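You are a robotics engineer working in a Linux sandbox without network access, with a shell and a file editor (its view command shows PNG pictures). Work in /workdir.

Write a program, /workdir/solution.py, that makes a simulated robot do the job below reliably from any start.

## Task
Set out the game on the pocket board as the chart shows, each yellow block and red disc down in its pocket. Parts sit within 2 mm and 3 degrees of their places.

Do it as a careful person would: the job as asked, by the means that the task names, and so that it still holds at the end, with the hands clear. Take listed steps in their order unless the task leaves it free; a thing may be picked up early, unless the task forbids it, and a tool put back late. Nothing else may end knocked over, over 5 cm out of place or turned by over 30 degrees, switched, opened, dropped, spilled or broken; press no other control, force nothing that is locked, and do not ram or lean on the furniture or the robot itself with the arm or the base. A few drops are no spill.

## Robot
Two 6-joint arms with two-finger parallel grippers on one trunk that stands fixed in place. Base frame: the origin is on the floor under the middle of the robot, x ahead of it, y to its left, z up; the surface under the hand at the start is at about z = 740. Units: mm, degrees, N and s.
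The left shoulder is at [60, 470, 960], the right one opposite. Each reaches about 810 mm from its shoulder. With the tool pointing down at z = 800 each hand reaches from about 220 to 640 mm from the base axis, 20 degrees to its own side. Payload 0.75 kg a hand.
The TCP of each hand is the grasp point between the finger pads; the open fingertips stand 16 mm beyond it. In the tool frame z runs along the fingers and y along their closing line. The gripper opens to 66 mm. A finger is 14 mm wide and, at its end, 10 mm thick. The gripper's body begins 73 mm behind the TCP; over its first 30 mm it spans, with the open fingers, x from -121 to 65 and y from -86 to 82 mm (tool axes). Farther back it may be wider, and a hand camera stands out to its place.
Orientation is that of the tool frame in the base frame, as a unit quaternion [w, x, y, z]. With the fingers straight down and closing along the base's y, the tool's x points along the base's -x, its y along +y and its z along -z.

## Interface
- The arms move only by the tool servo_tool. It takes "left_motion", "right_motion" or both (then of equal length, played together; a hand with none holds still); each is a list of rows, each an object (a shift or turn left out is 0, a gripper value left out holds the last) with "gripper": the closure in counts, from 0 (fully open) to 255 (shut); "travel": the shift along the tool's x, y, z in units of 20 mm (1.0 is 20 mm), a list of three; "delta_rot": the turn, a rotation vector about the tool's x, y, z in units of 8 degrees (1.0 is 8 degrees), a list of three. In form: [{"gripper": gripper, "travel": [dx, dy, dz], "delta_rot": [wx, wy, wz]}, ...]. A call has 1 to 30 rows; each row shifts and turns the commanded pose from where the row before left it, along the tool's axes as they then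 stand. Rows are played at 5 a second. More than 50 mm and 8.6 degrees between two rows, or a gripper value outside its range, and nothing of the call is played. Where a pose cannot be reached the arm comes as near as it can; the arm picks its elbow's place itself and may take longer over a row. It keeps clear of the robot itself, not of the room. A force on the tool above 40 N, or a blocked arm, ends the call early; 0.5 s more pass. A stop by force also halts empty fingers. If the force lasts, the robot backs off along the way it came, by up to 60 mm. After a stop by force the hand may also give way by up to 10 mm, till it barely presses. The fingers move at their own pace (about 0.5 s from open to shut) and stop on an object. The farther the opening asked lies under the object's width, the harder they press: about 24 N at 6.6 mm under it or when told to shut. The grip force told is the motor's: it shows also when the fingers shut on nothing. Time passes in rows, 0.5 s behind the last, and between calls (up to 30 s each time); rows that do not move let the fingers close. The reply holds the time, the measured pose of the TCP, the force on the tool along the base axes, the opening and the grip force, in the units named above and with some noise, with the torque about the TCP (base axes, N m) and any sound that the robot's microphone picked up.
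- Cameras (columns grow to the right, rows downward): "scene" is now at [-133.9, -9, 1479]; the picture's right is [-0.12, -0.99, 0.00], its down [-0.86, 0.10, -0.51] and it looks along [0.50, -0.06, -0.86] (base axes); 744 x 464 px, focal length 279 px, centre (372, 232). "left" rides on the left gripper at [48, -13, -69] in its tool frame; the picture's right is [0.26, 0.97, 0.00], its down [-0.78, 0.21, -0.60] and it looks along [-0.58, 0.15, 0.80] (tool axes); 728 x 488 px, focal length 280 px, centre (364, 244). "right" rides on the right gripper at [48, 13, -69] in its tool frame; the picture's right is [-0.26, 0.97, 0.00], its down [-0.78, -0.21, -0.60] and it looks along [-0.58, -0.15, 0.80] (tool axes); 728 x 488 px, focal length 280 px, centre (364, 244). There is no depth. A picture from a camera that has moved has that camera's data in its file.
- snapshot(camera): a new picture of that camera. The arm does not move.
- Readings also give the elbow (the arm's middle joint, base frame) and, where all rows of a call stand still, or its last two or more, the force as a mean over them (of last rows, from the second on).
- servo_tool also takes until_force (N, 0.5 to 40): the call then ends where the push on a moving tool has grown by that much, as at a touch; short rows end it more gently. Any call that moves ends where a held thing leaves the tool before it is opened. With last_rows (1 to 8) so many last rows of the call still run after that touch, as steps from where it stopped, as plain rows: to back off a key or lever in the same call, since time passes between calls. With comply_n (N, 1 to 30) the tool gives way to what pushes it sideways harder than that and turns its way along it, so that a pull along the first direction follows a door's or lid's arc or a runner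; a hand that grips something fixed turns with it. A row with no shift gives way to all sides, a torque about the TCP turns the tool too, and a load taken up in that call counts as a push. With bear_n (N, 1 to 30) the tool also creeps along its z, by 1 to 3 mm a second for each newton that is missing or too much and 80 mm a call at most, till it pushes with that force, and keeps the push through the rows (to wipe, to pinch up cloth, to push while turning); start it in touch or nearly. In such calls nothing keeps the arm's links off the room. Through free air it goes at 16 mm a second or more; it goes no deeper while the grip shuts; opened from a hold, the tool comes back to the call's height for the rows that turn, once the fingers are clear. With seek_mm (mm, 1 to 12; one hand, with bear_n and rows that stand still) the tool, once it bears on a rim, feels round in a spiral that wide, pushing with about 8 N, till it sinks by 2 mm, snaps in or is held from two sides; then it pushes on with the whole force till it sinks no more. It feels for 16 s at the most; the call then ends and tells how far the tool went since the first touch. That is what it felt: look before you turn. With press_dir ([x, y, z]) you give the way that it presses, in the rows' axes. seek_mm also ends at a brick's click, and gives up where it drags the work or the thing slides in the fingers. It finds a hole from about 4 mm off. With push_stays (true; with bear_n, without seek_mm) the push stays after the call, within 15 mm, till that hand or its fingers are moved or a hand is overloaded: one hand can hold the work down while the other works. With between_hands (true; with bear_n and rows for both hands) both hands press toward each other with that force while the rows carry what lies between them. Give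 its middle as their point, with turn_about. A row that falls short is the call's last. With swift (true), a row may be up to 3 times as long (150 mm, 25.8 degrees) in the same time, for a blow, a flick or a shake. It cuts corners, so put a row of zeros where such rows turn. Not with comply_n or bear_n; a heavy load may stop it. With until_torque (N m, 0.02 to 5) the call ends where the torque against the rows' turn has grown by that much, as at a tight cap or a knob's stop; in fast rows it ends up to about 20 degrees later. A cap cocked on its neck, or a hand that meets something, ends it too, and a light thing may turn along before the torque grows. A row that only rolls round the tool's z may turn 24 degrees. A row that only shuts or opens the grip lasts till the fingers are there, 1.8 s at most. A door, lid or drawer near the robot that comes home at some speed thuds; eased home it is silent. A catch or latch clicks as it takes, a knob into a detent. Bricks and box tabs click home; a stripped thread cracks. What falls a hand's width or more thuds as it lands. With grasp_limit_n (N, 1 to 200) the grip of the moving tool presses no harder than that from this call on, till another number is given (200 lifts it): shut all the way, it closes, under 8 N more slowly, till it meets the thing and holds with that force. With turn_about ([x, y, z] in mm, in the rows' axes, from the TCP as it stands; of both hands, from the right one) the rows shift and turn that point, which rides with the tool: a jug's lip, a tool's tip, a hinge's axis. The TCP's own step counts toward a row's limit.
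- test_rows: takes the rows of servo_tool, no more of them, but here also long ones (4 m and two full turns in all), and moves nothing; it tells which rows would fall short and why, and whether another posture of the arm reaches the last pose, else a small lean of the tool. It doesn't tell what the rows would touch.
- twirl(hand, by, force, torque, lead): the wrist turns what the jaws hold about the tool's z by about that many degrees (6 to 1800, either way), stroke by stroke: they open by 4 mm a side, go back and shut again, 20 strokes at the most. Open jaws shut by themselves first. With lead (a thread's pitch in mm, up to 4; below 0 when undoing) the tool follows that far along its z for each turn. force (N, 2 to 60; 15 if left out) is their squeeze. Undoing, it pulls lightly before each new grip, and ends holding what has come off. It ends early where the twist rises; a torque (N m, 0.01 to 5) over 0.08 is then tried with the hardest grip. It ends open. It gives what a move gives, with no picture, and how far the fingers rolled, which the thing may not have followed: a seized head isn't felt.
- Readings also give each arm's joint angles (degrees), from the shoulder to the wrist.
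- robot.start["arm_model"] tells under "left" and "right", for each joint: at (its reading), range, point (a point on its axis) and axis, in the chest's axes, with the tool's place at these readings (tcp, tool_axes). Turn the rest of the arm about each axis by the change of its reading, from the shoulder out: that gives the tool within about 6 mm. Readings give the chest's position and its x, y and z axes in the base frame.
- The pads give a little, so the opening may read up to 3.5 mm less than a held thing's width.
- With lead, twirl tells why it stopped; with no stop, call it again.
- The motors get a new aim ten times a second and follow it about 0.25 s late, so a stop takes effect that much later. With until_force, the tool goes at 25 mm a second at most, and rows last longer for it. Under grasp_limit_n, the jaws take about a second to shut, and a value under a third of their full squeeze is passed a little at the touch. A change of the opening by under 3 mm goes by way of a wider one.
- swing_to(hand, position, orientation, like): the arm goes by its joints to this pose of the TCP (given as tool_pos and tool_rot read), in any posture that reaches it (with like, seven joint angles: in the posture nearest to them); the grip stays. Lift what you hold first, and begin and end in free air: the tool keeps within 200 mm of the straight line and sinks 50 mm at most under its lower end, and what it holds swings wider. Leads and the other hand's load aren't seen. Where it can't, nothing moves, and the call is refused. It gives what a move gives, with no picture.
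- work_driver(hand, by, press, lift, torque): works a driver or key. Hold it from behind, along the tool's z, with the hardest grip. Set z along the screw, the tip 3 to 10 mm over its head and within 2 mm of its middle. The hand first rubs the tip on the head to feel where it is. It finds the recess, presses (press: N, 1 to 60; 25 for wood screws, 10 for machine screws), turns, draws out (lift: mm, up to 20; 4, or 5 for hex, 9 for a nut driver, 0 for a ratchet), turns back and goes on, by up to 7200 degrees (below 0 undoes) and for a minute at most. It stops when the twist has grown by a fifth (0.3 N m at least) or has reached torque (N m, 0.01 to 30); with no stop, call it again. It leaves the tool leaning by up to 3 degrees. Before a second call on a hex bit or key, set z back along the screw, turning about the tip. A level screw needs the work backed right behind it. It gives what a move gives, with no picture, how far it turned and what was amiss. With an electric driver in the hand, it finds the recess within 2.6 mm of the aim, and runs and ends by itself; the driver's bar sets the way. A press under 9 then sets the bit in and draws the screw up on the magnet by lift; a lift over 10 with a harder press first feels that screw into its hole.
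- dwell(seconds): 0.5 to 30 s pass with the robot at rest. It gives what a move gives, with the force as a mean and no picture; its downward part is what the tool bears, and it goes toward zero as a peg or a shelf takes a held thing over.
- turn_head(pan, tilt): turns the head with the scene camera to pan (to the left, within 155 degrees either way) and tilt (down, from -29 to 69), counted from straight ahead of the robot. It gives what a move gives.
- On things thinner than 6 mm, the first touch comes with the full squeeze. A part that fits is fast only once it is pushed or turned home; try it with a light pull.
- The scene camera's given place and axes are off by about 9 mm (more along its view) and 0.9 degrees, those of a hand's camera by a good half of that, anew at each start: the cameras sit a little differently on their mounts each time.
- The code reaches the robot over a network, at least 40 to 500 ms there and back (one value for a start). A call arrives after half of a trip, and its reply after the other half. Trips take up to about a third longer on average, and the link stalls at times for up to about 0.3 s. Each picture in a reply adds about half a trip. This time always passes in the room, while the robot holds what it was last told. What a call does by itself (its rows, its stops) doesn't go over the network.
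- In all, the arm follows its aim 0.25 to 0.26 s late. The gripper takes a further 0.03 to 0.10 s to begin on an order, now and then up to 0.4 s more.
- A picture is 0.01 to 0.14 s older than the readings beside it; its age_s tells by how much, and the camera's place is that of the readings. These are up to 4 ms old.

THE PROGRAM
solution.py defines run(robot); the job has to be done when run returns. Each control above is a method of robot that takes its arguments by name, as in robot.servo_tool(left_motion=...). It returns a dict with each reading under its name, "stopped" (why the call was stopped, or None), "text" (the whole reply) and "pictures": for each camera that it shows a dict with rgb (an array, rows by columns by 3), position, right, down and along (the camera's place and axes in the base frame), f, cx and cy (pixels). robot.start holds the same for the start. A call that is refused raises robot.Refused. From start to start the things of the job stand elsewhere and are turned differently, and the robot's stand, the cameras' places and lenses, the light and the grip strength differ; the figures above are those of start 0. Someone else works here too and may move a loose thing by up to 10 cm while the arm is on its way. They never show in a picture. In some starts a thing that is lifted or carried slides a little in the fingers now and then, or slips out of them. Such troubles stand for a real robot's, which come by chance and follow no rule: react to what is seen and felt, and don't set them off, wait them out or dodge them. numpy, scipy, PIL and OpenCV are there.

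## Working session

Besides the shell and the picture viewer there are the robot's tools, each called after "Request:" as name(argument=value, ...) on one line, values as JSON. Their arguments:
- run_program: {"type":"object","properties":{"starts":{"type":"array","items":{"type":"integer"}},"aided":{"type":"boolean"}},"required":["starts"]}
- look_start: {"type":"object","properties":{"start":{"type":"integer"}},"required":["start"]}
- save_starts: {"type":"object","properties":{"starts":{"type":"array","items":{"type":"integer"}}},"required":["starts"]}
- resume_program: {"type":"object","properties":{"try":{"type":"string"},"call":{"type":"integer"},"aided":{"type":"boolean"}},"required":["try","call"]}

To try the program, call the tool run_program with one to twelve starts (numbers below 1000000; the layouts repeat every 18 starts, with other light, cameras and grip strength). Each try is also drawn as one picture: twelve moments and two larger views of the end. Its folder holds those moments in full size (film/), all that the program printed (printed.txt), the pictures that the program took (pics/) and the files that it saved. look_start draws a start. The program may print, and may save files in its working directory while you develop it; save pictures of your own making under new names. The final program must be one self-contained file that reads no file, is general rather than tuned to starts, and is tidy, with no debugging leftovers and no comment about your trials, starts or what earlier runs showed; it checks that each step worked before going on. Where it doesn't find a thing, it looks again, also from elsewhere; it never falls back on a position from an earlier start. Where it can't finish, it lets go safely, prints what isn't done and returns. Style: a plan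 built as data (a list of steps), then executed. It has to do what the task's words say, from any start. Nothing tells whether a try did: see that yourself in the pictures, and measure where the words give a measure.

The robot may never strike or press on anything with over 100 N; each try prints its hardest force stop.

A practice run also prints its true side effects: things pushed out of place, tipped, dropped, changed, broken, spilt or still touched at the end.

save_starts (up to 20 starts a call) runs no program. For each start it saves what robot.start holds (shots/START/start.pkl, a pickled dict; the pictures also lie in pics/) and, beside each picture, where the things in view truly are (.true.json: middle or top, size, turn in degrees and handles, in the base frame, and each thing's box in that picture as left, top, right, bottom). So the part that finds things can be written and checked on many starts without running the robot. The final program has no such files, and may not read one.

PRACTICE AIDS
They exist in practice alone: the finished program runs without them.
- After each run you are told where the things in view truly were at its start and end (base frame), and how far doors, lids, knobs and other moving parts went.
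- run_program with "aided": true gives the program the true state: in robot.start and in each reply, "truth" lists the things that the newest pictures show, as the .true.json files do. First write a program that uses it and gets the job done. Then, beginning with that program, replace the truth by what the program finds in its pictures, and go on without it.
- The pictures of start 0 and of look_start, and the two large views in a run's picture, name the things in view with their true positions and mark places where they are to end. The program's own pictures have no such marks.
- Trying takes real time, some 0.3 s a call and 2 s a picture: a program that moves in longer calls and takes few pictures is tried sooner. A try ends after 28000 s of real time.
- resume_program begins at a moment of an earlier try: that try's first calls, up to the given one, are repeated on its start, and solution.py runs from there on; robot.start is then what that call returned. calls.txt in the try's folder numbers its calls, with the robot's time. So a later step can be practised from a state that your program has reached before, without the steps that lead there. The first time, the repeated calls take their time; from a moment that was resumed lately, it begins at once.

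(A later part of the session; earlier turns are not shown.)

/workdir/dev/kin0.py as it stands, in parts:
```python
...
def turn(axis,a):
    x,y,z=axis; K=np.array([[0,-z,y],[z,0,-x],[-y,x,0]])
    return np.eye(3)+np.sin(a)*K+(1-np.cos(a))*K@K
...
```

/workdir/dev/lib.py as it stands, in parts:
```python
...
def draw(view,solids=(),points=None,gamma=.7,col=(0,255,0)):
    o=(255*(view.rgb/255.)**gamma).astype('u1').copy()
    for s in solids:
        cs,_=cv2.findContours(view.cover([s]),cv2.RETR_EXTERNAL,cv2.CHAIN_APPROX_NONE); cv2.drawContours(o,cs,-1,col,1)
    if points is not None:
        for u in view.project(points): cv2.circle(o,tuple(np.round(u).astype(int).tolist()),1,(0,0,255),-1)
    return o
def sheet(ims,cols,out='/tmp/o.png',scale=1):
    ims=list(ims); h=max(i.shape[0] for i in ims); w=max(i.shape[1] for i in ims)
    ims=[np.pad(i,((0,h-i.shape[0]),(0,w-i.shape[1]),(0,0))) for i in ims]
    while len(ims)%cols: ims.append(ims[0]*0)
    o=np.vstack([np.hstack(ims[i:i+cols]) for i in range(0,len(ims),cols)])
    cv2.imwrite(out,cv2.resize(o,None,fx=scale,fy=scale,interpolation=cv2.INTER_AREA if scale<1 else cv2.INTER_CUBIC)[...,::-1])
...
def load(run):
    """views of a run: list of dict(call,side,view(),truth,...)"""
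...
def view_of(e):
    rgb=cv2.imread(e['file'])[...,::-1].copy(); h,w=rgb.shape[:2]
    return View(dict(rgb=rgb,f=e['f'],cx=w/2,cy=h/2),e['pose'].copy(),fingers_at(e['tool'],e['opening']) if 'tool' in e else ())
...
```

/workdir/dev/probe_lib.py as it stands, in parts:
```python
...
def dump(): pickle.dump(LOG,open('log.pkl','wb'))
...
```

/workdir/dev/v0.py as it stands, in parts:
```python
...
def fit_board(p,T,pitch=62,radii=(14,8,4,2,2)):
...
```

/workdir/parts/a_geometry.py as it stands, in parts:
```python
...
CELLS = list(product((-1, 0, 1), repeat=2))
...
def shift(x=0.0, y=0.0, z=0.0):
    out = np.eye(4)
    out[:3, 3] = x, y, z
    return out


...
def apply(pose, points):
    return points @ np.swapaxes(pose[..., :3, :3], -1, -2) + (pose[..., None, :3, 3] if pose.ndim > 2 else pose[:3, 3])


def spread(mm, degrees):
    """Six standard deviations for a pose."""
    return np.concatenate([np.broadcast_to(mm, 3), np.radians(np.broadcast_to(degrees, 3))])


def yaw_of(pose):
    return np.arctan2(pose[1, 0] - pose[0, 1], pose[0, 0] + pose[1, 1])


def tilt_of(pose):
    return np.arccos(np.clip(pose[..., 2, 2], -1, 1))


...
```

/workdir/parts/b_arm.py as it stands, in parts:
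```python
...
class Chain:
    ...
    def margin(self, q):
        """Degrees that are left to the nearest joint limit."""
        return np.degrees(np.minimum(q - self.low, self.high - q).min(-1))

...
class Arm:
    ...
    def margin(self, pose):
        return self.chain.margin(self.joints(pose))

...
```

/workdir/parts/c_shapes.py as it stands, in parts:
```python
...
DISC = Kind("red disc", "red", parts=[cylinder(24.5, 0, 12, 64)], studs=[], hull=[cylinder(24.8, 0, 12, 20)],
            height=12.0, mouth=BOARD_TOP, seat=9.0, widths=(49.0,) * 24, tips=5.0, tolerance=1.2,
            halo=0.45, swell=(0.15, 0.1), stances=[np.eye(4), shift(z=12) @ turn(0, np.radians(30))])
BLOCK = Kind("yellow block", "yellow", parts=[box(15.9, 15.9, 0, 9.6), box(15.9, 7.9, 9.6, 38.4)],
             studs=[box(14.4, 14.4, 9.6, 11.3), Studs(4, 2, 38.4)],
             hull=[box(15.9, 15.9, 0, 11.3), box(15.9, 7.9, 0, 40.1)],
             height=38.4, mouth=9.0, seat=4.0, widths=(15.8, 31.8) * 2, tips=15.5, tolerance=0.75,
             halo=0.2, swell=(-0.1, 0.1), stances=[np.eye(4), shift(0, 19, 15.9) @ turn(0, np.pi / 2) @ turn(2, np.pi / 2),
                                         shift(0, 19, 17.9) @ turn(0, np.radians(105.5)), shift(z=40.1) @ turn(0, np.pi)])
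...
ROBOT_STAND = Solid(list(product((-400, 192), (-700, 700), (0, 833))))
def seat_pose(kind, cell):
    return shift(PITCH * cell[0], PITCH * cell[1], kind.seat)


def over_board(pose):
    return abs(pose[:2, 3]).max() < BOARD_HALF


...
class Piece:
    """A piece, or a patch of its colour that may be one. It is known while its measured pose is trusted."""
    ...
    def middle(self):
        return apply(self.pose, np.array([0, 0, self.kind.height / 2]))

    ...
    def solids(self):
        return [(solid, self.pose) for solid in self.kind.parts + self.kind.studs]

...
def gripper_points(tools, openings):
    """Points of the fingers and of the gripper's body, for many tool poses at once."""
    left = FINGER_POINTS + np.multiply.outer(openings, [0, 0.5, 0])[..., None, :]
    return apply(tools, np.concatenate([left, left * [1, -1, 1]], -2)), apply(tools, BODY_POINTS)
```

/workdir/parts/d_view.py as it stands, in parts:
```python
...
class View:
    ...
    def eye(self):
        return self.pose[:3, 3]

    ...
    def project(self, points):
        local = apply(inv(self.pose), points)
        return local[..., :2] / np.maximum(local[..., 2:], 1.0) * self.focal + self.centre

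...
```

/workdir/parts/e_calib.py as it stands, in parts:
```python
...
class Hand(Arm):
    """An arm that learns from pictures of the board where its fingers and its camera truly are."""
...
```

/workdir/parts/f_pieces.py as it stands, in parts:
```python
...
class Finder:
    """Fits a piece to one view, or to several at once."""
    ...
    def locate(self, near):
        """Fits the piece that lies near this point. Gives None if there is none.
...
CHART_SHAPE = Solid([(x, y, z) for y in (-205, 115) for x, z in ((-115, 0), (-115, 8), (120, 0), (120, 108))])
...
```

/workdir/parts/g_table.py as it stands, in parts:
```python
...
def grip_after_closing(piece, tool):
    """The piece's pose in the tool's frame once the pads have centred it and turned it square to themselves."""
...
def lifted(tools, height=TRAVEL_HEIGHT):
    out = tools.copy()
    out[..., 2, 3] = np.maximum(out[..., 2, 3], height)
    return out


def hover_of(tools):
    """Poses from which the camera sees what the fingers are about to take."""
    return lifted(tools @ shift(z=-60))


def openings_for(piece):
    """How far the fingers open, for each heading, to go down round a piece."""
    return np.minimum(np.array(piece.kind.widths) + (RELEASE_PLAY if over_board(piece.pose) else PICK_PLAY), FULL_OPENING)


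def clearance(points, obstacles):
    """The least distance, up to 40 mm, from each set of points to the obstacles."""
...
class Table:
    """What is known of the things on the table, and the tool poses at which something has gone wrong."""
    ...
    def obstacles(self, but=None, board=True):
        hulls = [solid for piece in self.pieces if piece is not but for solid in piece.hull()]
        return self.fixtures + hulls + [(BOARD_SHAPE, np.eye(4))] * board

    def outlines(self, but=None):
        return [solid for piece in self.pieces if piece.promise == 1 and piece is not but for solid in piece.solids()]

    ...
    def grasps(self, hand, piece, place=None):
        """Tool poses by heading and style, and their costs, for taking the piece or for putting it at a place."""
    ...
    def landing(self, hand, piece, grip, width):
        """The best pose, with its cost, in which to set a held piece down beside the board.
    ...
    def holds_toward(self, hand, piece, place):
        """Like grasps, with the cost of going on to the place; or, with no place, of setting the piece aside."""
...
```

```bash
cd /workdir/dev; du -sh ../runs/023*; python3 sm.py 023_start119 023_start120 023_start122 | cut -c1-190 | sed 's/  */ /g' | awk '{k=$1 $2 $3 $4; if (k==p && $1=="locate") next; p=k; print}' | head -120
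```

```text
92M	../runs/023_start119
92M	../runs/023_start120
264M	../runs/023_start121
88M	../runs/023_start122
== 023_start119 gates [0, 1, 6, 0, 1, 1, 0, 1, 1, 0, 1] touches 2 merit min 1.24 confirm min 0.89
 TROUBLE injected drop red [ 200.7 -135.17 58.98] 11.381757362482144 @99 insert right [62. 0.]
 TROUBLE 102 a red disc has slipped from the fingers @99 insert right [62. 0.]
 TROUBLE 247 there is no way to put down a red disc @247 insert right [0. 0.]
 landing cost 1.6 tilt 5 [ 49.75 -150.42 2. ] @247 insert right [0. 0.]
 TROUBLE injected drop yellow [104.19 -48.86 51.27] 26.436750033884245 @326 insert right [ 62. -62.]
 TROUBLE 329 a yellow block has slipped from the fingers @326 insert right [ 62. -62.]
 locate yellow [127.79 8. -3.27] tilt 89.6 yaw -97.6 n 2 sought 413 share 0.85 match 0.99 handicap 0.10 @333 survey
 locate yellow [127.77 8.05 -3.34] tilt 89.5 yaw -97.5 n 3 sought 543 share 0.81 match 0.96 handicap 0.10 @333 survey
 locate yellow [127.71 8.08 -3.22] tilt 89.6 yaw -97.5 n 4 sought 720 share 0.85 match 0.96 handicap 0.10 @333 survey
 aside yellow [127.71 8.08 15.98] [np.float64(inf), np.float64(inf)] @333 survey
 locate yellow [131.95 -63.54 -3.76] tilt 90.5 yaw -96.5 n 1 sought 238 share 0.81 match 0.99 handicap 0.10 @383 pick right yellow[170.32 12.84] [62. 62.]
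 TROUBLE 388 a yellow block has turned up in a new place @383 pick right yellow[170.32 12.84] [62. 62.]
 locate yellow [127.71 8.08 15.98] none @393 survey
 locate yellow [131. -62.68 -3.17] tilt 89.7 yaw -96.9 n 2 sought 313 share 0.88 match 0.95 handicap 0.10 @393 survey
 locate yellow [130.95 -62.78 -3.03] tilt 89.8 yaw -96.6 n 3 sought 575 share 0.88 match 0.96 handicap 0.10 @393 survey
 locate yellow [130.97 -62.71 -3.08] tilt 89.6 yaw -96.9 n 4 sought 749 share 0.89 match 0.97 handicap 0.10 @393 survey
 aside yellow [130.97 -62.71 16.12] [np.float64(inf), np.float64(inf)] @393 survey
 locate yellow [62.01 61.55 6.69] tilt 0.8 yaw 0.4 n 2 sought 352 share 0.58 match 0.97 handicap 0.08 @506 check right yellow[61.97 61.22]
 TROUBLE injected drop yellow [ 0.82 62.83 50.11] 0.31265005265983103 @526 insert left [ 0. 62.]
 TROUBLE 529 a yellow block has slipped from the fingers @526 insert left [ 0. 62.]
 locate yellow [130.96 -62.75 -3.15] tilt 90.0 yaw -97.3 n 2 sought 416 share 0.89 match 0.98 handicap 0.10 @533 survey
 locate yellow [130.96 -62.72 -3.13] tilt 90.0 yaw -97.4 n 3 sought 591 share 0.90 match 0.98 handicap 0.10 @533 survey
 locate yellow [130.93 -62.79 -3.02] tilt 89.9 yaw -97.0 n 4 sought 854 share 0.87 match 0.98 handicap 0.10 @533 survey
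 locate red [ -0.01 -62.94 8.37] tilt 2.4 yaw 0.1 n 2 sought 413 share 0.84 match 0.98 handicap 0.08 @533 survey
 locate yellow [-11.88 49.4 4.01] tilt 86.4 yaw -36.7 n 2 sought 404 share 0.65 match 0.97 handicap 0.18 @533 survey
 locate yellow [-11.73 49.42 3.73] tilt 85.5 yaw -35.3 n 3 sought 665 share 0.65 match 0.97 handicap 0.18 @533 survey
 locate yellow [-11.86 49.42 3.91] tilt 85.6 yaw -35.0 n 4 sought 885 share 0.66 match 0.98 handicap 0.18 @533 survey
 aside yellow [-11.86 49.42 23.11] [np.float64(inf), np.float64(inf)] @533 survey
 aside yellow [130.93 -62.79 16.18] [np.float64(inf), np.float64(inf)] @533 survey
 aside yellow [-11.86 49.42 23.11] [np.float64(inf), np.float64(inf)] @616 survey
 aside yellow [130.93 -62.79 16.18] [np.float64(inf), np.float64(inf)] @616 survey
 aside yellow [-11.86 49.42 23.11] [np.float64(inf), np.float64(inf)] @616 survey
 aside yellow [130.93 -62.79 16.18] [np.float64(inf), np.float64(inf)] @616 survey
 locate yellow [130.93 -62.81 -3.09] tilt 90.0 yaw -97.2 n 2 sought 415 share 0.88 match 0.98 handicap 0.10 @617 survey
 locate yellow [130.93 -62.78 -3.03] tilt 90.0 yaw -97.2 n 3 sought 581 share 0.85 match 0.96 handicap 0.10 @617 survey
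 locate yellow [130.92 -62.8 -3.02] tilt 89.9 yaw -96.8 n 4 sought 842 share 0.84 match 0.97 handicap 0.10 @617 survey
 locate yellow [-11.51 49.16 4.77] tilt 91.0 yaw -46.5 n 2 sought 335 share 0.47 match 0.96 handicap 0.18 @617 survey
 locate yellow [-11.87 49.44 4.01] tilt 86.1 yaw -35.1 n 3 sought 585 share 0.73 match 0.97 handicap 0.18 @617 survey
 locate yellow [-11.89 49.36 4.09] tilt 86.1 yaw -35.3 n 4 sought 697 share 0.70 match 0.96 handicap 0.18 @617 survey
 aside yellow [-11.89 49.36 23.29] [np.float64(inf), np.float64(inf)] @617 survey
 aside yellow [130.92 -62.8 16.18] [np.float64(inf), np.float64(inf)] @617 survey
 aside yellow [-11.89 49.36 23.29] [np.float64(inf), np.float64(inf)] @617 survey
 aside yellow [130.92 -62.8 16.18] [np.float64(inf), np.float64(inf)] @617 survey
== 023_start120 gates [1, 0, 1, 5, 1, 4, 8, 0, 0, 2, 2, 2] touches 3 merit min 1.41 confirm min -1.10
 TROUBLE injected drop red [ -9.28 -77.67 66.51] 27.841809476922087 @119 insert right [ 0. -62.]
 TROUBLE 122 a red disc has slipped from the fingers @119 insert right [ 0. -62.]
 confirm 198 0.00 -1.10 [ 0. 0. 0. 0. -0. -0.] @325 pick left yellow[ 98.04 275.7 ] [62. 62.]
 TROUBLE 330 a yellow block is not where it was @325 pick left yellow[ 98.04 275.7 ] [62. 62.]
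 locate yellow [ 98.02 275.7 19.38] none @334 survey
 TROUBLE injected drop yellow [-3.22 61.76 55.96] 0.35729141092152095 @426 insert left [ 0. 62.]
 TROUBLE 429 a yellow block has slipped from the fingers @426 insert left [ 0. 62.]
 locate red [-61.69 61.65 9.2 ] tilt 2.2 yaw -0.2 n 2 sought 416 share 0.75 match 0.99 handicap 0.08 @433 survey
 locate yellow [-2.67 65.5 8. ] tilt 12.8 yaw 124.6 n 2 sought 402 share 0.51 match 0.97 handicap 0.08 @433 survey
 locate yellow [-2.1 64.63 8.29] tilt 17.5 yaw 121.9 n 3 sought 676 share 0.66 match 0.98 handicap 0.08 @433 survey
 locate yellow [-2.09 64.73 8.94] tilt 17.6 yaw 122.5 n 4 sought 867 share 0.61 match 0.97 handicap 0.08 @433 survey
 aside yellow [-2.09 64.73 28.14] [np.float64(1.2452159997866548), np.float64(7.557559111602547)] @433 survey
 499 set_aside left
 landing cost 0.8 tilt 3 [ -1.07 225.08 0.95] @499 set_aside left
 TROUBLE injected drop yellow [ 9.53 114.41 53.19] 24.164609957724277 @527 insert left [ 0. 62.]
 TROUBLE 530 a yellow block has slipped from the fingers @527 insert left [ 0. 62.]
 locate yellow [120.93 153.02 -6.52] tilt 105.5 yaw -111.3 n 2 sought 398 share 0.69 match 0.98 handicap 0.10 @534 survey
 locate yellow [120.81 153.31 -6.21] tilt 105.6 yaw -111.8 n 3 sought 548 share 0.69 match 0.98 handicap 0.10 @534 survey
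 locate yellow [120.72 153.34 -6.21] tilt 105.6 yaw -111.8 n 4 sought 699 share 0.74 match 0.99 handicap 0.10 @534 survey
 aside yellow [120.72 153.34 12.99] [np.float64(25.31029037442201), np.float64(inf)] @534 survey
 601 set_aside left
 landing cost 18.4 tilt 22 [ 3.74 231.09 6.06] @601 set_aside left
== 023_start122 gates [0, 1, 1, 3, 2, 1, 0, 1, 2, 0, 2, 2] touches 1 merit min 1.47 confirm min 0.93
 TROUBLE injected drop red [ 71.33 -50.76 64.57] 24.43638995810529 @95 insert right [62. 0.]
 TROUBLE 98 a red disc has slipped from the fingers @95 insert right [62. 0.]
 locate red [ 60.85 -43.56 12.6 ] tilt 1.8 yaw 0.0 n 2 sought 553 share 0.88 match 0.97 handicap 0.08 @102 survey
 locate red [ 60.86 -43.52 12.55] tilt 1.9 yaw -0.0 n 3 sought 766 share 0.89 match 0.97 handicap 0.08 @102 survey
 TROUBLE injected drop yellow [147.81 18.62 53.74] 26.613289520609147 @303 insert right [62. 62.]
 TROUBLE 306 a yellow block has slipped from the fingers @303 insert right [62. 62.]
 locate yellow [142.74 -24.09 -6.4 ] tilt 105.4 yaw -101.8 n 2 sought 411 share 0.78 match 0.97 handicap 0.10 @311 survey
 locate yellow [142.73 -24.06 -6.4 ] tilt 105.5 yaw -101.6 n 3 sought 611 share 0.83 match 0.97 handicap 0.10 @311 survey
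 locate yellow [142.73 -24.04 -6.45] tilt 105.6 yaw -101.5 n 4 sought 807 share 0.87 match 0.98 handicap 0.10 @311 survey
 aside yellow [142.73 -24.04 12.75] [np.float64(inf), np.float64(56.444170340496946)] @311 survey
 hold 1 14 lean 10 cost 56.6 @356 pick right yellow[160.83 -27.83] None
 367 set_aside right
 landing cost 55.4 tilt 103 [ 65.78 -133.7 18.03] @367 set_aside right
 locate yellow [ 76.28 -149.97 -6.34] tilt 105.2 yaw 29.2 n 2 sought 420 share 0.91 match 0.96 handicap 0.10 @378 check right yellow[ 67.13 -133.1 ]
 locate yellow [ 76.26 -150.1 -6.14] tilt 105.4 yaw 29.1 n 3 sought 597 share 0.94 match 0.98 handicap 0.10 @378 check right yellow[ 67.13 -133.1 ]
 locate yellow [ 76.25 -150.11 -6.14] tilt 105.5 yaw 29.4 n 4 sought 800 share 0.93 match 0.98 handicap 0.10 @378 check right yellow[ 67.13 -133.1 ]
 TROUBLE 388 a yellow block does not lie as it should yet @378 check right yellow[ 67.13 -133.1 ]
 aside yellow [ 76.25 -150.11 13.06] [np.float64(inf), np.float64(23.716008216615858)] @393 survey
 404 set_aside right
 landing cost 14.9 tilt 15 [ 75.09 -155.01 4.21] @404 set_aside right
 TROUBLE injected drop yellow [ -35.22 -171.86 57.67] 27.25698497233789 @489 insert right [-62. -62.]
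 TROUBLE 492 a yellow block has slipped from the fingers @489 insert right [-62. -62.]
 locate yellow [ 33.85 -147.74 -6.08] tilt 105.7 yaw 71.1 n 2 sought 318 share 0.90 match 0.97 handicap 0.10 @497 survey
 locate yellow [ 34.13 -147.75 -6.24] tilt 106.3 yaw 70.7 n 3 sought 523 share 0.79 match 0.98 handicap 0.10 @497 survey
 locate yellow [ 34.23 -147.73 -6.12] tilt 106.2 yaw 71.2 n 4 sought 724 share 0.81 match 0.98 handicap 0.10 @497 survey
 aside yellow [ 34.23 -147.73 13.08] [np.float64(inf), np.float64(59.2822898822692)] @497 survey
 hold 1 12 lean -2 cost 59.7 @542 pick right yellow[ 16.81 -141.71] None
 551 set_aside right
 landing cost 56.3 tilt 104 [ 100.06 -206.33 18.12] @551 set_aside right
 locate yellow [ 100.06 -223.67 -7.11] tilt 105.3 yaw -0.3 n 2 sought 448 share 0.90 match 0.97 handicap 0.10 @560 check right yellow[ 100.51 -206.05]
 locate yellow [ 100.01 -223.9 -6.78] tilt 105.0 yaw -0.4 n 4 sought 792 share 0.91 match 0.98 handicap 0.10 @560 check right yellow[ 100.51 -206.05]
 TROUBLE 570 a yellow block does not lie as it should yet @560 check right yellow[ 100.51 -206.05]
 aside yellow [ 100.01 -223.9 12.42] [np.float64(inf), np.float64(22.45085803926476)] @574 survey
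 585 set_aside right
 landing cost 14.8 tilt 15 [ 100.13 -229.93 4.17] @585 set_aside right
```

```bash
cd /workdir/dev; python3 sm.py 023_start121 | cut -c1-150 | sed 's/  */ /g' | awk '{k=$1 $2 $3; if (k==p && $1=="locate") next; p=k; print}' | head -30; grep -c survey ../runs/023_start121/notes.txt; grep '^survey\|^truth' ../runs/023_start121/notes.txt | tail -4 | cut -c1-330; cat y9.py
```

```text
== 023_start121 gates [3, 0, 1, 1, 1, 6, 7, 0, 0, 2] touches 0 merit min 1.06 confirm min 0.95
 TROUBLE injected drop red [ -42.45 -122.74 65.38] 11.440032045715286 @133 insert right [ 0. -62.]
 TROUBLE 136 a red disc has slipped from the fingers @133 insert right [ 0. -62.]
 locate red [ -28.71 -116.8 8.64] tilt 23.0 yaw -0.0 n 2 sought 560 share 0.87 match 0.99 handicap 0.08 @140 survey
 aside red [ -28.69 -116.77 14.6 ] [np.float64(25.479454291420087), np.float64(4.445060917648389)] @140 survey
 195 set_aside right
 landing cost 1.0 tilt 4 [ 74.57 -224.99 1.78] @195 set_aside right
 locate red [-62.7 62.06 9.01] tilt 2.9 yaw -0.1 n 2 sought 415 share 0.80 match 0.97 handicap 0.08 @283 check left red[-62.05 62.59]
 TROUBLE injected drop yellow [ 0.49 68.15 57.48] 27.06806277825084 @411 insert left [ 0. 62.]
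 TROUBLE 414 a yellow block has slipped from the fingers @411 insert left [ 0. 62.]
 locate red [-62.7 62.06 15.01] none @418 survey
 locate yellow [-60. 81. 19.2] none @418 survey
 locate red [171. 399. 6.] none @418 survey
 locate yellow [ 39. 426. 19.2] none @418 survey
 locate red [171. 444. 6.] none @418 survey
 locate yellow [ 39. 483. 19.2] none @418 survey
 locate yellow [204. 405. 19.2] none @418 survey
 locate red [-63. 60. 6.] none @418 survey
 locate yellow [-39. 81. 19.2] none @418 survey
 locate red [-21. 135. 6.] none @418 survey
 locate yellow [-12. 126. 19.2] none @418 survey
 locate red [ -0.14 -63.53 8.96] tilt 1.6 yaw -0.0 n 2 sought 183 share 0.81 match 0.86 handicap 0.08 @418 survey
 locate yellow [ 51. 414. 19.2] none @418 survey
 locate red [153. -3. 6.] none @418 survey
 locate red [195. 387. 6.] none @418 survey
 locate red [198. 498. 6.] none @418 survey
 locate red [159. 387. 6.] none @418 survey
 locate red [-204. -243. 6.] none @418 survey
 locate red [207. 435. 6.] none @418 survey
 locate red [168. 432. 6.] none @418 survey
14
truth g(489, 62, 763, -90, 0) t(428, 0, 755, 23, 0) g(368, -5, 763, 68, 95) g(365, -62, 763, 180, 0) t(427, -63, 755, -14, 0) t(489, 0, 755, 177, 0) t(364, 62, 755, 61, 0) g(489, -62, 763, 180, 0) g(373, 74, 777, 71, 90)
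survey r[ 0. -0.]1.00K r[61. -0.]1.00K y[62. 62.]1.00K y[ 61. -63.]1.00K y[-62. -62.]1.00K y[-76.   3.]1.00K r[  0. -63.]1.00K r[-60.  51.]0.21 y[-57.  84.]0.09
truth g(489, 62, 763, -90, 0) t(428, 0, 755, 23, 0) g(368, -5, 763, 68, 95) g(365, -62, 763, 180, 0) t(427, -63, 755, -14, 0) t(489, 0, 755, 177, 0) t(364, 62, 755, 61, 0) g(489, -62, 763, 180, 0) g(373, 74, 777, 71, 90)
survey r[ 0. -0.]1.00 r[61. -0.]1.00 y[62. 62.]1.00 y[ 61. -63.]1.00 y[-62. -62.]1.00 y[-76.   3.]1.00 r[  0. -63.]1.00 r[-60.  51.]0.21 y[-57.  84.]0.09
from lib import *
import time,sys,lib
lib.note=lambda *a:None
L=pickle.load(open('layouts.pkl','rb')); rng=np.random.default_rng(1)
for trial in range(36):
    s=trial%18
    S=pickle.load(open(f'/workdir/shots/{s}/start.pkl','rb'))
    class R: start=S
    hands=[Hand(R,x) for x in ('left','right')]
    b=L[s]['board']; base=shift(-b[0],-b[1],-740)
    for h in hands: h.base=base
    T=Table({c:(DISC if k=='D' else BLOCK) for c,k in zip(CELLS,'BBDDDBBDB')},[(ROBOT_STAND,base)],[])
    for t in L[s]['things']:
        P=base@shift(*t['centre'][:2],740)
        if 'chart' in t['name']: T.fixtures.append((CHART_SHAPE,P@turn(2,np.radians(t['yaw']+90))@shift(0,45)))
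        elif 'block' in t['name']: T.pieces.append(Piece(BLOCK,P@turn(2,np.radians(t['yaw'])),True))
    T.pieces+=[Piece(DISC,seat_pose(DISC,c),True) for c,k in T.wanted.items() if k is DISC]
    p=T.pieces[rng.integers(5)]; st=1+trial%3
    p.pose=shift(*p.pose[:3,3])@turn(2,rng.uniform(0,7))@BLOCK.stances[st]
    out=[];t0=time.time()
    for k in range(5):
        opts=[T.holds_toward(h,p,None) for h in hands]; i=np.argmin([o[1].min() for o in opts]); tools,c=opts[i]
        if c.min()==np.inf: out.append('NONE %s'%p.middle); break
        hold=np.unravel_index(c.argmin(),c.shape); g=grip_after_closing(p,tools[hold]); cost,place=T.landing(hands[i],p,g,BLOCK.widths[hold[0]])
        tl=np.degrees(tilt_of(place)); out.append('%s pick %.0f set %.0f tilt %.0f cost %.0f'%(hands[i].side[0],-np.degrees(np.arcsin(tools[hold][2,0])),-np.degrees(np.arcsin((place@inv(g))[2,0])),tl,c.min()))
        if tl<25: break
        if tl>170: p.pose=place; continue
        ax=place[:3,2]; yaw=np.arctan2(ax[1],ax[0])+np.pi/2
        p.pose=shift(*Piece(BLOCK,place).middle[:2])@turn(2,yaw)@BLOCK.stances[1 if hold[0]%2==0 else 2]
    print(s,st,*out,'%.1fs'%(time.time()-t0),sep=' | ')
```

View /workdir/runs/023_start121/film.png

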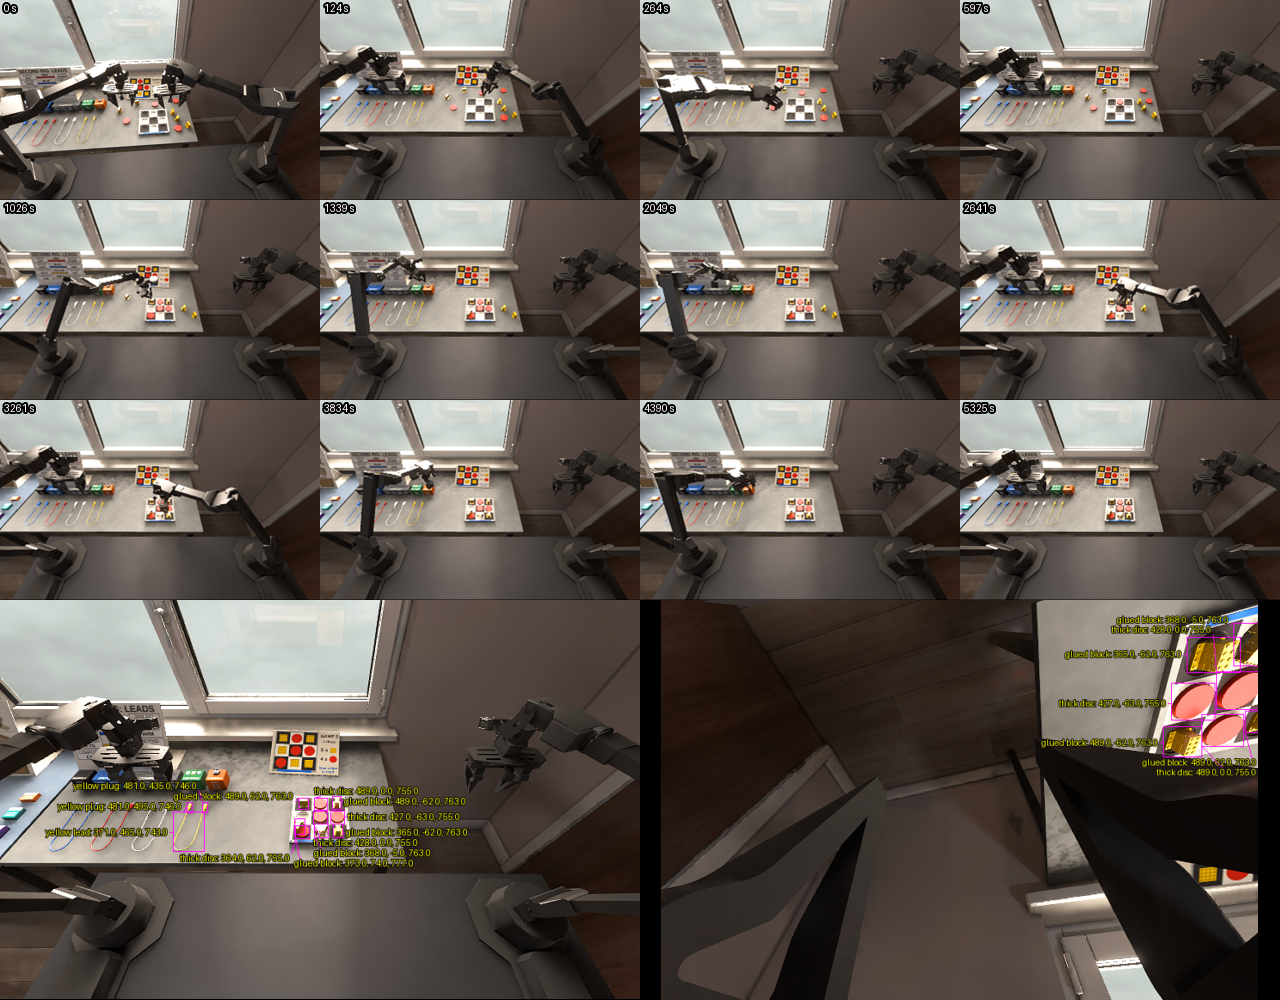

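```bash
cd /workdir/dev; cat > r1.py <<'EOF'
from lib import *
import time,sys,lib
lib.note=lambda *a:None
L=pickle.load(open('layouts.pkl','rb'))
def setup(s):
    S=pickle.load(open(f'/workdir/shots/{s}/start.pkl','rb'))
    class R: start=S
    hands=[Hand(R,x) for x in ('left','right')]
    b=L[s]['board']; base=shift(-b[0],-b[1],-740)
    for h in hands: h.base=base
    T=Table({c:(DISC if k=='D' else BLOCK) for c,k in zip(CELLS,'BBDDDBBDB')},[(ROBOT_STAND,base)],[])
    for t in L[s]['things']:
        P=base@shift(*t['centre'][:2],740)
        if 'chart' in t['name']: T.fixtures.append((CHART_SHAPE,P@turn(2,np.radians(t['yaw']+90))@shift(0,45)))
    T.pieces+=[Piece(DISC,seat_pose(DISC,c),True) for c,k in T.wanted.items() if k is DISC]
    return hands,T,base
def lying(x,y,z,yaw,st):
    p=turn(2,np.radians(yaw))@BLOCK.stances[st]; m=Piece(BLOCK,p).middle
    return Piece(BLOCK,shift(x-m[0],y-m[1],z-m[2])@p,True)
if __name__=='__main__':
  for s,seated,args in [(11,[((-1,-1),90),((1,-1),0),((1,1),0)],(131,-62.8,16.1,-187,1)),(11,[((-1,-1),90),((1,-1),0),((1,1),0)],(-11.9,49.4,23.2,-125,1)),(13,[((-1,-1),0),((1,-1),0),((1,1),90)],(-59,-5,23,-22,1))]:
    hands,T,base=setup(s)
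    T.pieces+=[Piece(BLOCK,seat_pose(BLOCK,c)@turn(2,np.radians(y)),True) for c,y in seated]
    p=lying(*args); T.pieces.append(p); print('piece',p.middle,np.degrees(yaw_of(p.pose)),p.pose[:3,2])
    for h in hands:
        tools,c=T.grasps(h,p)
        m=np.min([h.margin(x) for x in (tools,lifted(tools),hover_of(tools))],0)
        ok=(m>1)&(abs(tools[...,2,1])<.25)&(tools[...,2,2]<-.4)
        f,b=gripper_points(tools[ok],np.broadcast_to(openings_for(p)[:,None],m.shape)[ok])
        ob=T.obstacles(p,board=not over_board(p.pose))
        print(h.side,'reachable',ok.sum(),'finite',(c<np.inf).sum(),'lean',np.degrees(np.arcsin(-tools[ok][:,2,0])).round(),'\n  fing',clearance(f,ob).round(),'\n  body',clearance(b,ob).round(),'\n  fz',f[...,2].min(-1).round(),'onward',T.holds_toward(h,p,None)[1].min())
EOF
OMP_NUM_THREADS=1 python3 r1.py; grep '^truth' ../runs/023_start119/notes.txt | tail -1
```

```text
piece [131.  -62.8  16.1] -97.0 [0.12 0.99 0.  ]
left reachable 0 finite 0 lean [] 
  fing [] 
  body [] 
  fz [] onward inf
right reachable 22 finite 0 lean [-60. -54. -48. -42. -36. -30. -24. -18. -12.  -6.   0.   0.   6.  12.  18.  24.  30.  36.  42.  48.  54.  60.] 
  fing [-0.  1.  1.  1.  1.  1.  1.  1.  1.  1.  1.  1.  1.  1.  1.  1.  1.  1.  1.  1.  1.  1.] 
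  body [29. 28. 26. 31. 33. 38. 40. 37. 40. 40. 40. 40. 40. 40. 37. 36. 40. 37. 32. 31. 24. 25.] 
  fz [ 7.  7.  7.  7.  7.  7.  8.  8.  9.  9. 10. 10.  9.  9.  8.  8.  7.  7.  7.  7.  7.  7.] onward inf
piece [-11.9  49.4  23.2] -35.000000000000014 [-0.82  0.57  0.  ]
left reachable 13 finite 12 lean [ 12.  18.  24.  30.  36.  42.  48. -42. -36. -30. -24. -18. -12.] 
  fing [10.  9.  9.  9.  8.  7.  5.  5.  6.  7.  7.  7.  8.] 
  body [40. 40. 40. 39. 30. 31. 22. 34. 35. 40. 40. 40. 40.] 
  fz [16. 15. 15. 15. 14. 14. 14. 14. 14. 15. 15. 15. 16.] onward 18.811948543708077
right reachable 35 finite 17 lean [-42. -36. -30. -24. -18. -12.  -6.   0.   6.  12.  18.  24.  30.  36.  42.  48.  54.  60. -54. -48. -42. -36. -30. -24. -18. -12.  -6.   0.   6.  12.  18.  24.  30.  36.  42.] 
  fing [ 2.  4.  6.  8.  9. 10. 10. 11. 10. 10.  9.  9.  9.  8.  7.  5.  3.  2.  1.  3.  5.  6.  7.  7.  7.  8.  8.  9.  9. 10.  9.  9.  9.  7.  5.] 
  body [ 6. 11. 11.  9. 19. 34. 40. 40. 40. 40. 40. 40. 39. 30. 31. 22. 23. 16. 19. 25. 34. 35. 40. 40. 40. 40. 40. 40. 40. 40. 34. 25. 23. 17. 16.] 
  fz [14. 14. 15. 15. 15. 16. 17. 17. 17. 16. 15. 15. 15. 14. 14. 14. 14. 14. 14. 14. 14. 14. 15. 15. 15. 16. 17. 17. 17. 16. 15. 15. 15. 14. 14.] onward 19.490221606499166
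piece [-59.  -5.  23.] 68.0 [-0.37 -0.93  0.  ]
left reachable 24 finite 4 lean [-60. -54. -48. -42. -36. -30. -24. -18. -12.  -6.   0.   6.  -6.   0.   6.  12.  18.  24.  30.  36.  42.  48.  54.  60.] 
  fing [ 2.  3.  6.  8.  9.  9. 10. 12. 13. 14. 14. 14. 10. 13. 15. 14. 13. 11. 10. 10. 10.  9.  7.  4.] 
  body [ 7.  9. 11. 14. 19. 27. 34. 34. 35. 40. 40. 40. 40. 40. 40. 40. 40. 38. 31. 24. 18.  9.  9.  3.] 
  fz [14. 14. 14. 14. 14. 14. 15. 15. 16. 16. 17. 16. 16. 17. 16. 16. 15. 15. 14. 14. 14. 14. 14. 14.] onward 53.49930341100544
right reachable 16 finite 13 lean [ -6.   0.   6.  12.  18.  24.  30.  36. -36. -30. -24. -18. -12.  -6.   0.   6.] 
  fing [14. 14. 14. 12.  9.  7.  6.  2. -0.  4.  5.  6.  8. 10. 13. 15.] 
  body [40. 40. 40. 40. 34. 28. 24. 21. 19. 27. 29. 38. 40. 40. 40. 40.] 
  fz [16. 17. 16. 16. 15. 15. 14. 14. 14. 14. 15. 15. 16. 16. 17. 16.] onward 22.473045146948202
truth g(365, -162, 763, -90, 0) t(427, -162, 755, -14, 0) g(559, -163, 756, -99, 90) g(489, -162, 763, 1, 0) t(489, -100, 755, -54, 0) t(365, -38, 755, -172, 0) t(426, -100, 755, -26, 0) g(415, -50, 763, 136, 87) g(489, -38, 763, -180, 0)
```

```bash
cd /workdir/dev; mkdir -p store; for r in 119 120 121 122; do cp -al ../runs/023_start$r store/; done; cat > r2.py <<'EOF'
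from r1 import *
def views_near(run,pt,lo,hi,others):
    out=[]
    for e in load(run):
        if lo<=e['call']<=hi and e['side']!='scene':
            v=view_of(e)
            if norm(v.project(np.array(pt,float))-v.centre-[0,-.37/.93*v.focal])<28:
                b=fit_board(v,np.eye(4),spread(1.5,.4),(5,3,2,2),others)
                if b.agreeing>50 and b.share>.5: v.pose=inv(b.pose)@v.pose
                out.append(v)
    return out
if __name__=='__main__':
  ims=[];P=[]
  for run,s,seated,pt,lo,hi in [('023_start119',11,[((-1,-1),90),((1,-1),0),((1,1),0)],(131,-62.8,16.1),617,700),('023_start119',11,[((-1,-1),90),((1,-1),0),((1,1),0)],(-11.9,49.4,23.2),617,700),('023_start121',13,[((-1,-1),0),((1,-1),0),((1,1),90)],(-59,-5,23),1300,1700),('023_start121',13,[((-1,-1),0),((1,-1),0),((1,1),90)],(-57,80,25),1300,1700)]:
    hands,T,base=setup(s)
    T.pieces+=[Piece(BLOCK,seat_pose(BLOCK,c)@turn(2,np.radians(y)),True) for c,y in seated]
    V=views_near(run,pt,lo,hi,T.outlines())[-4:]
    fit=Finder(V,BLOCK,T.outlines()).locate(np.array(pt,float))
    print(len(V),fit and fit.pose.round(2)[:3])
    for v in V[:3]:
        c=np.round(v.project(np.array(pt,float))).astype(int)
        o=draw(v,Piece(BLOCK,fit.pose).solids()[:2] if fit else ())
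        ims.append(cv2.resize(np.pad(o,((90,90),(90,90),(0,0)))[c[1]:c[1]+180,c[0]:c[0]+180],None,fx=1.6,fy=1.6))
    P.append(fit and fit.pose)
  pickle.dump(P,open('top.pkl','wb'))
  sheet(ims,6)
EOF
OMP_NUM_THREADS=1 python3 r2.py
```

```text
4 [[ -0.01   0.99   0.11 128.76]
 [ -0.    -0.11   0.99 -81.88]
 [  1.     0.01   0.    16.16]]
4 [[ 0.71 -0.07 -0.71  1.65]
 [-0.69  0.17 -0.71 62.92]
 [ 0.17  0.98  0.07 21.95]]
4 None
4 None
```

View /tmp/o.png

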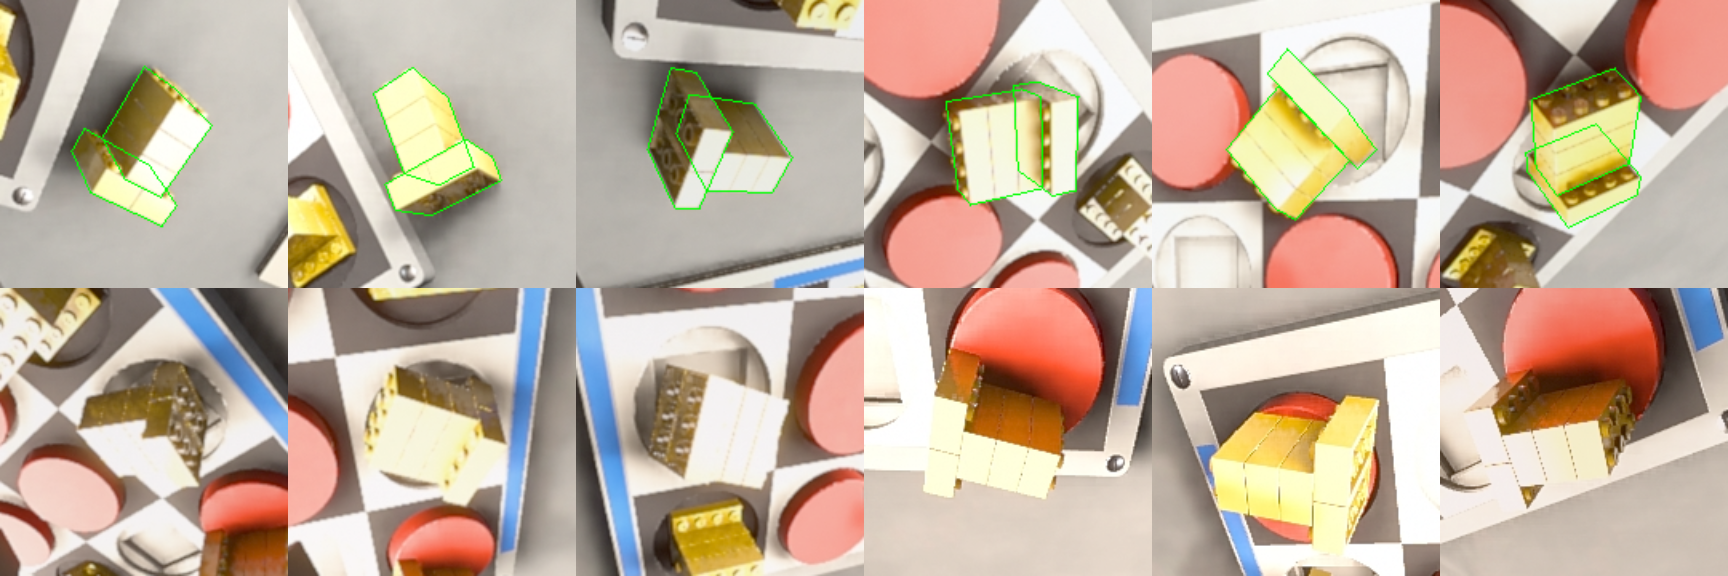

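```bash
cd /workdir/dev; grep -B12 'TROUBLE 247' ../runs/023_start119/notes.txt | cut -c1-120; python3 - <<'EOF'
import re,glob,numpy as np
def nums(s): return [float(x) for x in re.findall(r'-?\d+\.?\d*',s)]
for pat in ('019','02[01]','023'):
  Z={'red':[],'yellow':[]}
  for f in glob.glob(f'/workdir/runs/{pat}*/notes.txt'):
    last=None
    for l in open(f):
        if l.startswith('-- ') and ' pick ' in l: k='red' if 'red' in l else 'yellow'
        if l.startswith('reach'): last=nums(l)
        if l.startswith('width'): Z[k].append(last[-4])
  for k in Z: print(pat,k,len(Z[k]),np.percentile(Z[k],[0,5,25,50,75,95,100]).round(1))
EOF
grep -h -A3 '^reach 0' ../runs/023*/notes.txt | grep '^reach' | awk '/^reach 0/{printf "\n"} {printf "%s  ", $0}' | grep 'reach \[' | sed 's/  */ /g' | cut -c1-200 | head -12
```

```text
board 306 306 [-0.   -0.15 -0.09  0.01  0.   -0.03]
board 415 415 [ 0.17  0.06  0.26  0.02 -0.07 -0.03]
locate red [ -0.03 -62.63   8.  ] tilt 0.5 yaw -0.0 n 2 sought 412 share 0.88 match 0.93 handicap 0.00
-- 238 pick right red[ 56.23 148.95] [0. 0.]
hold 4 5 lean 28 cost 7.2
board 55 55 [ 0.22 -0.08  0.17  0.02 -0.02 -0.03]
confirm 295 0.89 0.99 [ 0.13  0.82 -0.53 -0.79  0.37 -0.  ]
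reach 34 [ 0.25  0.38 -0.92] [-4.8 -4.9  0.4]
reach 16 [-1.43 -0.4  -3.35] [-1.2  0.1  1.2]
reach 0 [-1.39 -0.69 -4.58] [-0.6 -0.1  1.8]
width 48.0
-- 247 insert right [0. 0.]
TROUBLE 247 there is no way to put down a red disc
019 red 8 [-0.3 -0.2 -0.   0.5  0.7  1.   1. ]
019 yellow 11 [-1.9 -1.3 -0.1  0.5  0.9  1.1  1.2]
02[01] red 33 [-3.8 -1.5 -0.4  0.1  0.5  1.1  1.1]
02[01] yellow 42 [-2.3 -1.8 -0.4 -0.   0.6  1.   1.2]
023 red 22 [-4.6 -2.7 -1.3  0.2  0.8  1.4  1.4]
023 yellow 30 [-4.  -2.  -0.5  0.1  0.7  1.2  1.4]
reach 0 [1.82 0.49 1.52] [-0.1 -0.5 0.5] reach [1.28 0.01 0.21] [0.5 0.6 1.8] 
reach 0 [1.74 1.03 2.19] [-1.5 -0.6 1.8] reach [1.86 1.13 0.19] [-0.6 -0.4 2. ] 
```

```bash
cd /workdir/dev; cat > r3.py <<'EOF'
from r1 import *
# dropped blocks on or near the board: share that can be stood up
rng=np.random.default_rng(2); res=[]
for trial in range(int(sys.argv[1]),int(sys.argv[2])):
    rng=np.random.default_rng(trial)
    s=trial%18; hands,T,base=setup(s)
    cells=[c for c in sorted(T.wanted,key=lambda c:-c[0]) if T.wanted[c] is BLOCK]; n=rng.integers(5)
    T.pieces+=[Piece(BLOCK,seat_pose(BLOCK,c)@turn(2,np.pi/2*rng.integers(2)),True) for c in cells[:n]]
    while True:
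        st=1+rng.integers(2); on=trial%2==0
        xy=np.array(cells[n])*62+rng.normal(0,12,2) if on else rng.uniform([-140,-200],[190,200])
        p=turn(2,rng.uniform(0,7))@BLOCK.stances[st]; m=Piece(BLOCK,p).middle
        p=Piece(BLOCK,shift(*(xy-m[:2]),9 if on else 0)@p,True)
        pts=np.vstack([apply(p.pose,x.points) for x in BLOCK.parts])
        if clearance(pts[None],T.obstacles(board=not on))[0]>0: break
    T.pieces.append(p); out=[];t0=time.time(); ok=False
    for k in range(4):
        opts=[T.holds_toward(h,p,None) for h in hands]; i=np.argmin([o[1].min() for o in opts]); tools,c=opts[i]
        if c.min()==np.inf: out.append('NONE %s axis %s'%(p.middle.round(),p.pose[:3,2].round(1))); break
        hold=np.unravel_index(c.argmin(),c.shape); g=grip_after_closing(p,tools[hold]); cost,place=T.landing(hands[i],p,g,BLOCK.widths[hold[0]])
        tl=np.degrees(tilt_of(place)); out.append('tilt %.0f cost %.0f'%(tl,c.min()))
        if tl<25: ok=True; break
        if tl>170: p.pose=place; continue
        ax=place[:3,2]; yaw=np.arctan2(ax[1],ax[0])+np.pi/2
        p.pose=shift(*Piece(BLOCK,place).middle[:2])@turn(2,yaw)@BLOCK.stances[1 if hold[0]%2==0 else 2]
    res.append(ok)
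    if not ok: print(trial,s,st,'on' if on else 'off',*out,'%.1fs'%(time.time()-t0),sep=' | ')
print(sum(res),len(res),'last took %.1fs'%(time.time()-t0))
EOF
export OMP_NUM_THREADS=1; (python3 r3.py 0 30 > /tmp/a.txt &  python3 r3.py 30 60 > /tmp/b.txt; wait); cat /tmp/a.txt /tmp/b.txt
```

```text
14 | 14 | 2 | on | NONE [ 50. -81.  22.] axis [-0.2 -0.9 -0.3] | 0.0s
15 | 15 | 1 | off | NONE [-125.   29.   16.] axis [ 0.9 -0.5  0. ] | 0.0s
18 | 0 | 1 | on | NONE [-75.  24.  25.] axis [-0.7  0.7  0. ] | 0.0s
26 | 8 | 2 | on | NONE [-65.  16.  22.] axis [ 0.9 -0.3 -0.3] | 0.0s
26 30 last took 7.3s
43 | 7 | 1 | off | NONE [-133.  136.   16.] axis [-0.8  0.6  0. ] | 0.0s
44 | 8 | 2 | on | NONE [-48. -52.  22.] axis [-0.3 -0.9 -0.3] | 0.0s
45 | 9 | 2 | off | NONE [ 67. 136.  13.] axis [-0.9 -0.3 -0.3] | 0.0s
47 | 11 | 2 | off | NONE [ 43. 129.  13.] axis [-0.9  0.4 -0.3] | 0.0s
51 | 15 | 1 | off | NONE [-68. 122.  16.] axis [-0.9 -0.4  0. ] | 0.0s
55 | 1 | 1 | off | NONE [-113.  188.   16.] axis [-0.8  0.6  0. ] | 0.0s
24 30 last took 3.7s
```

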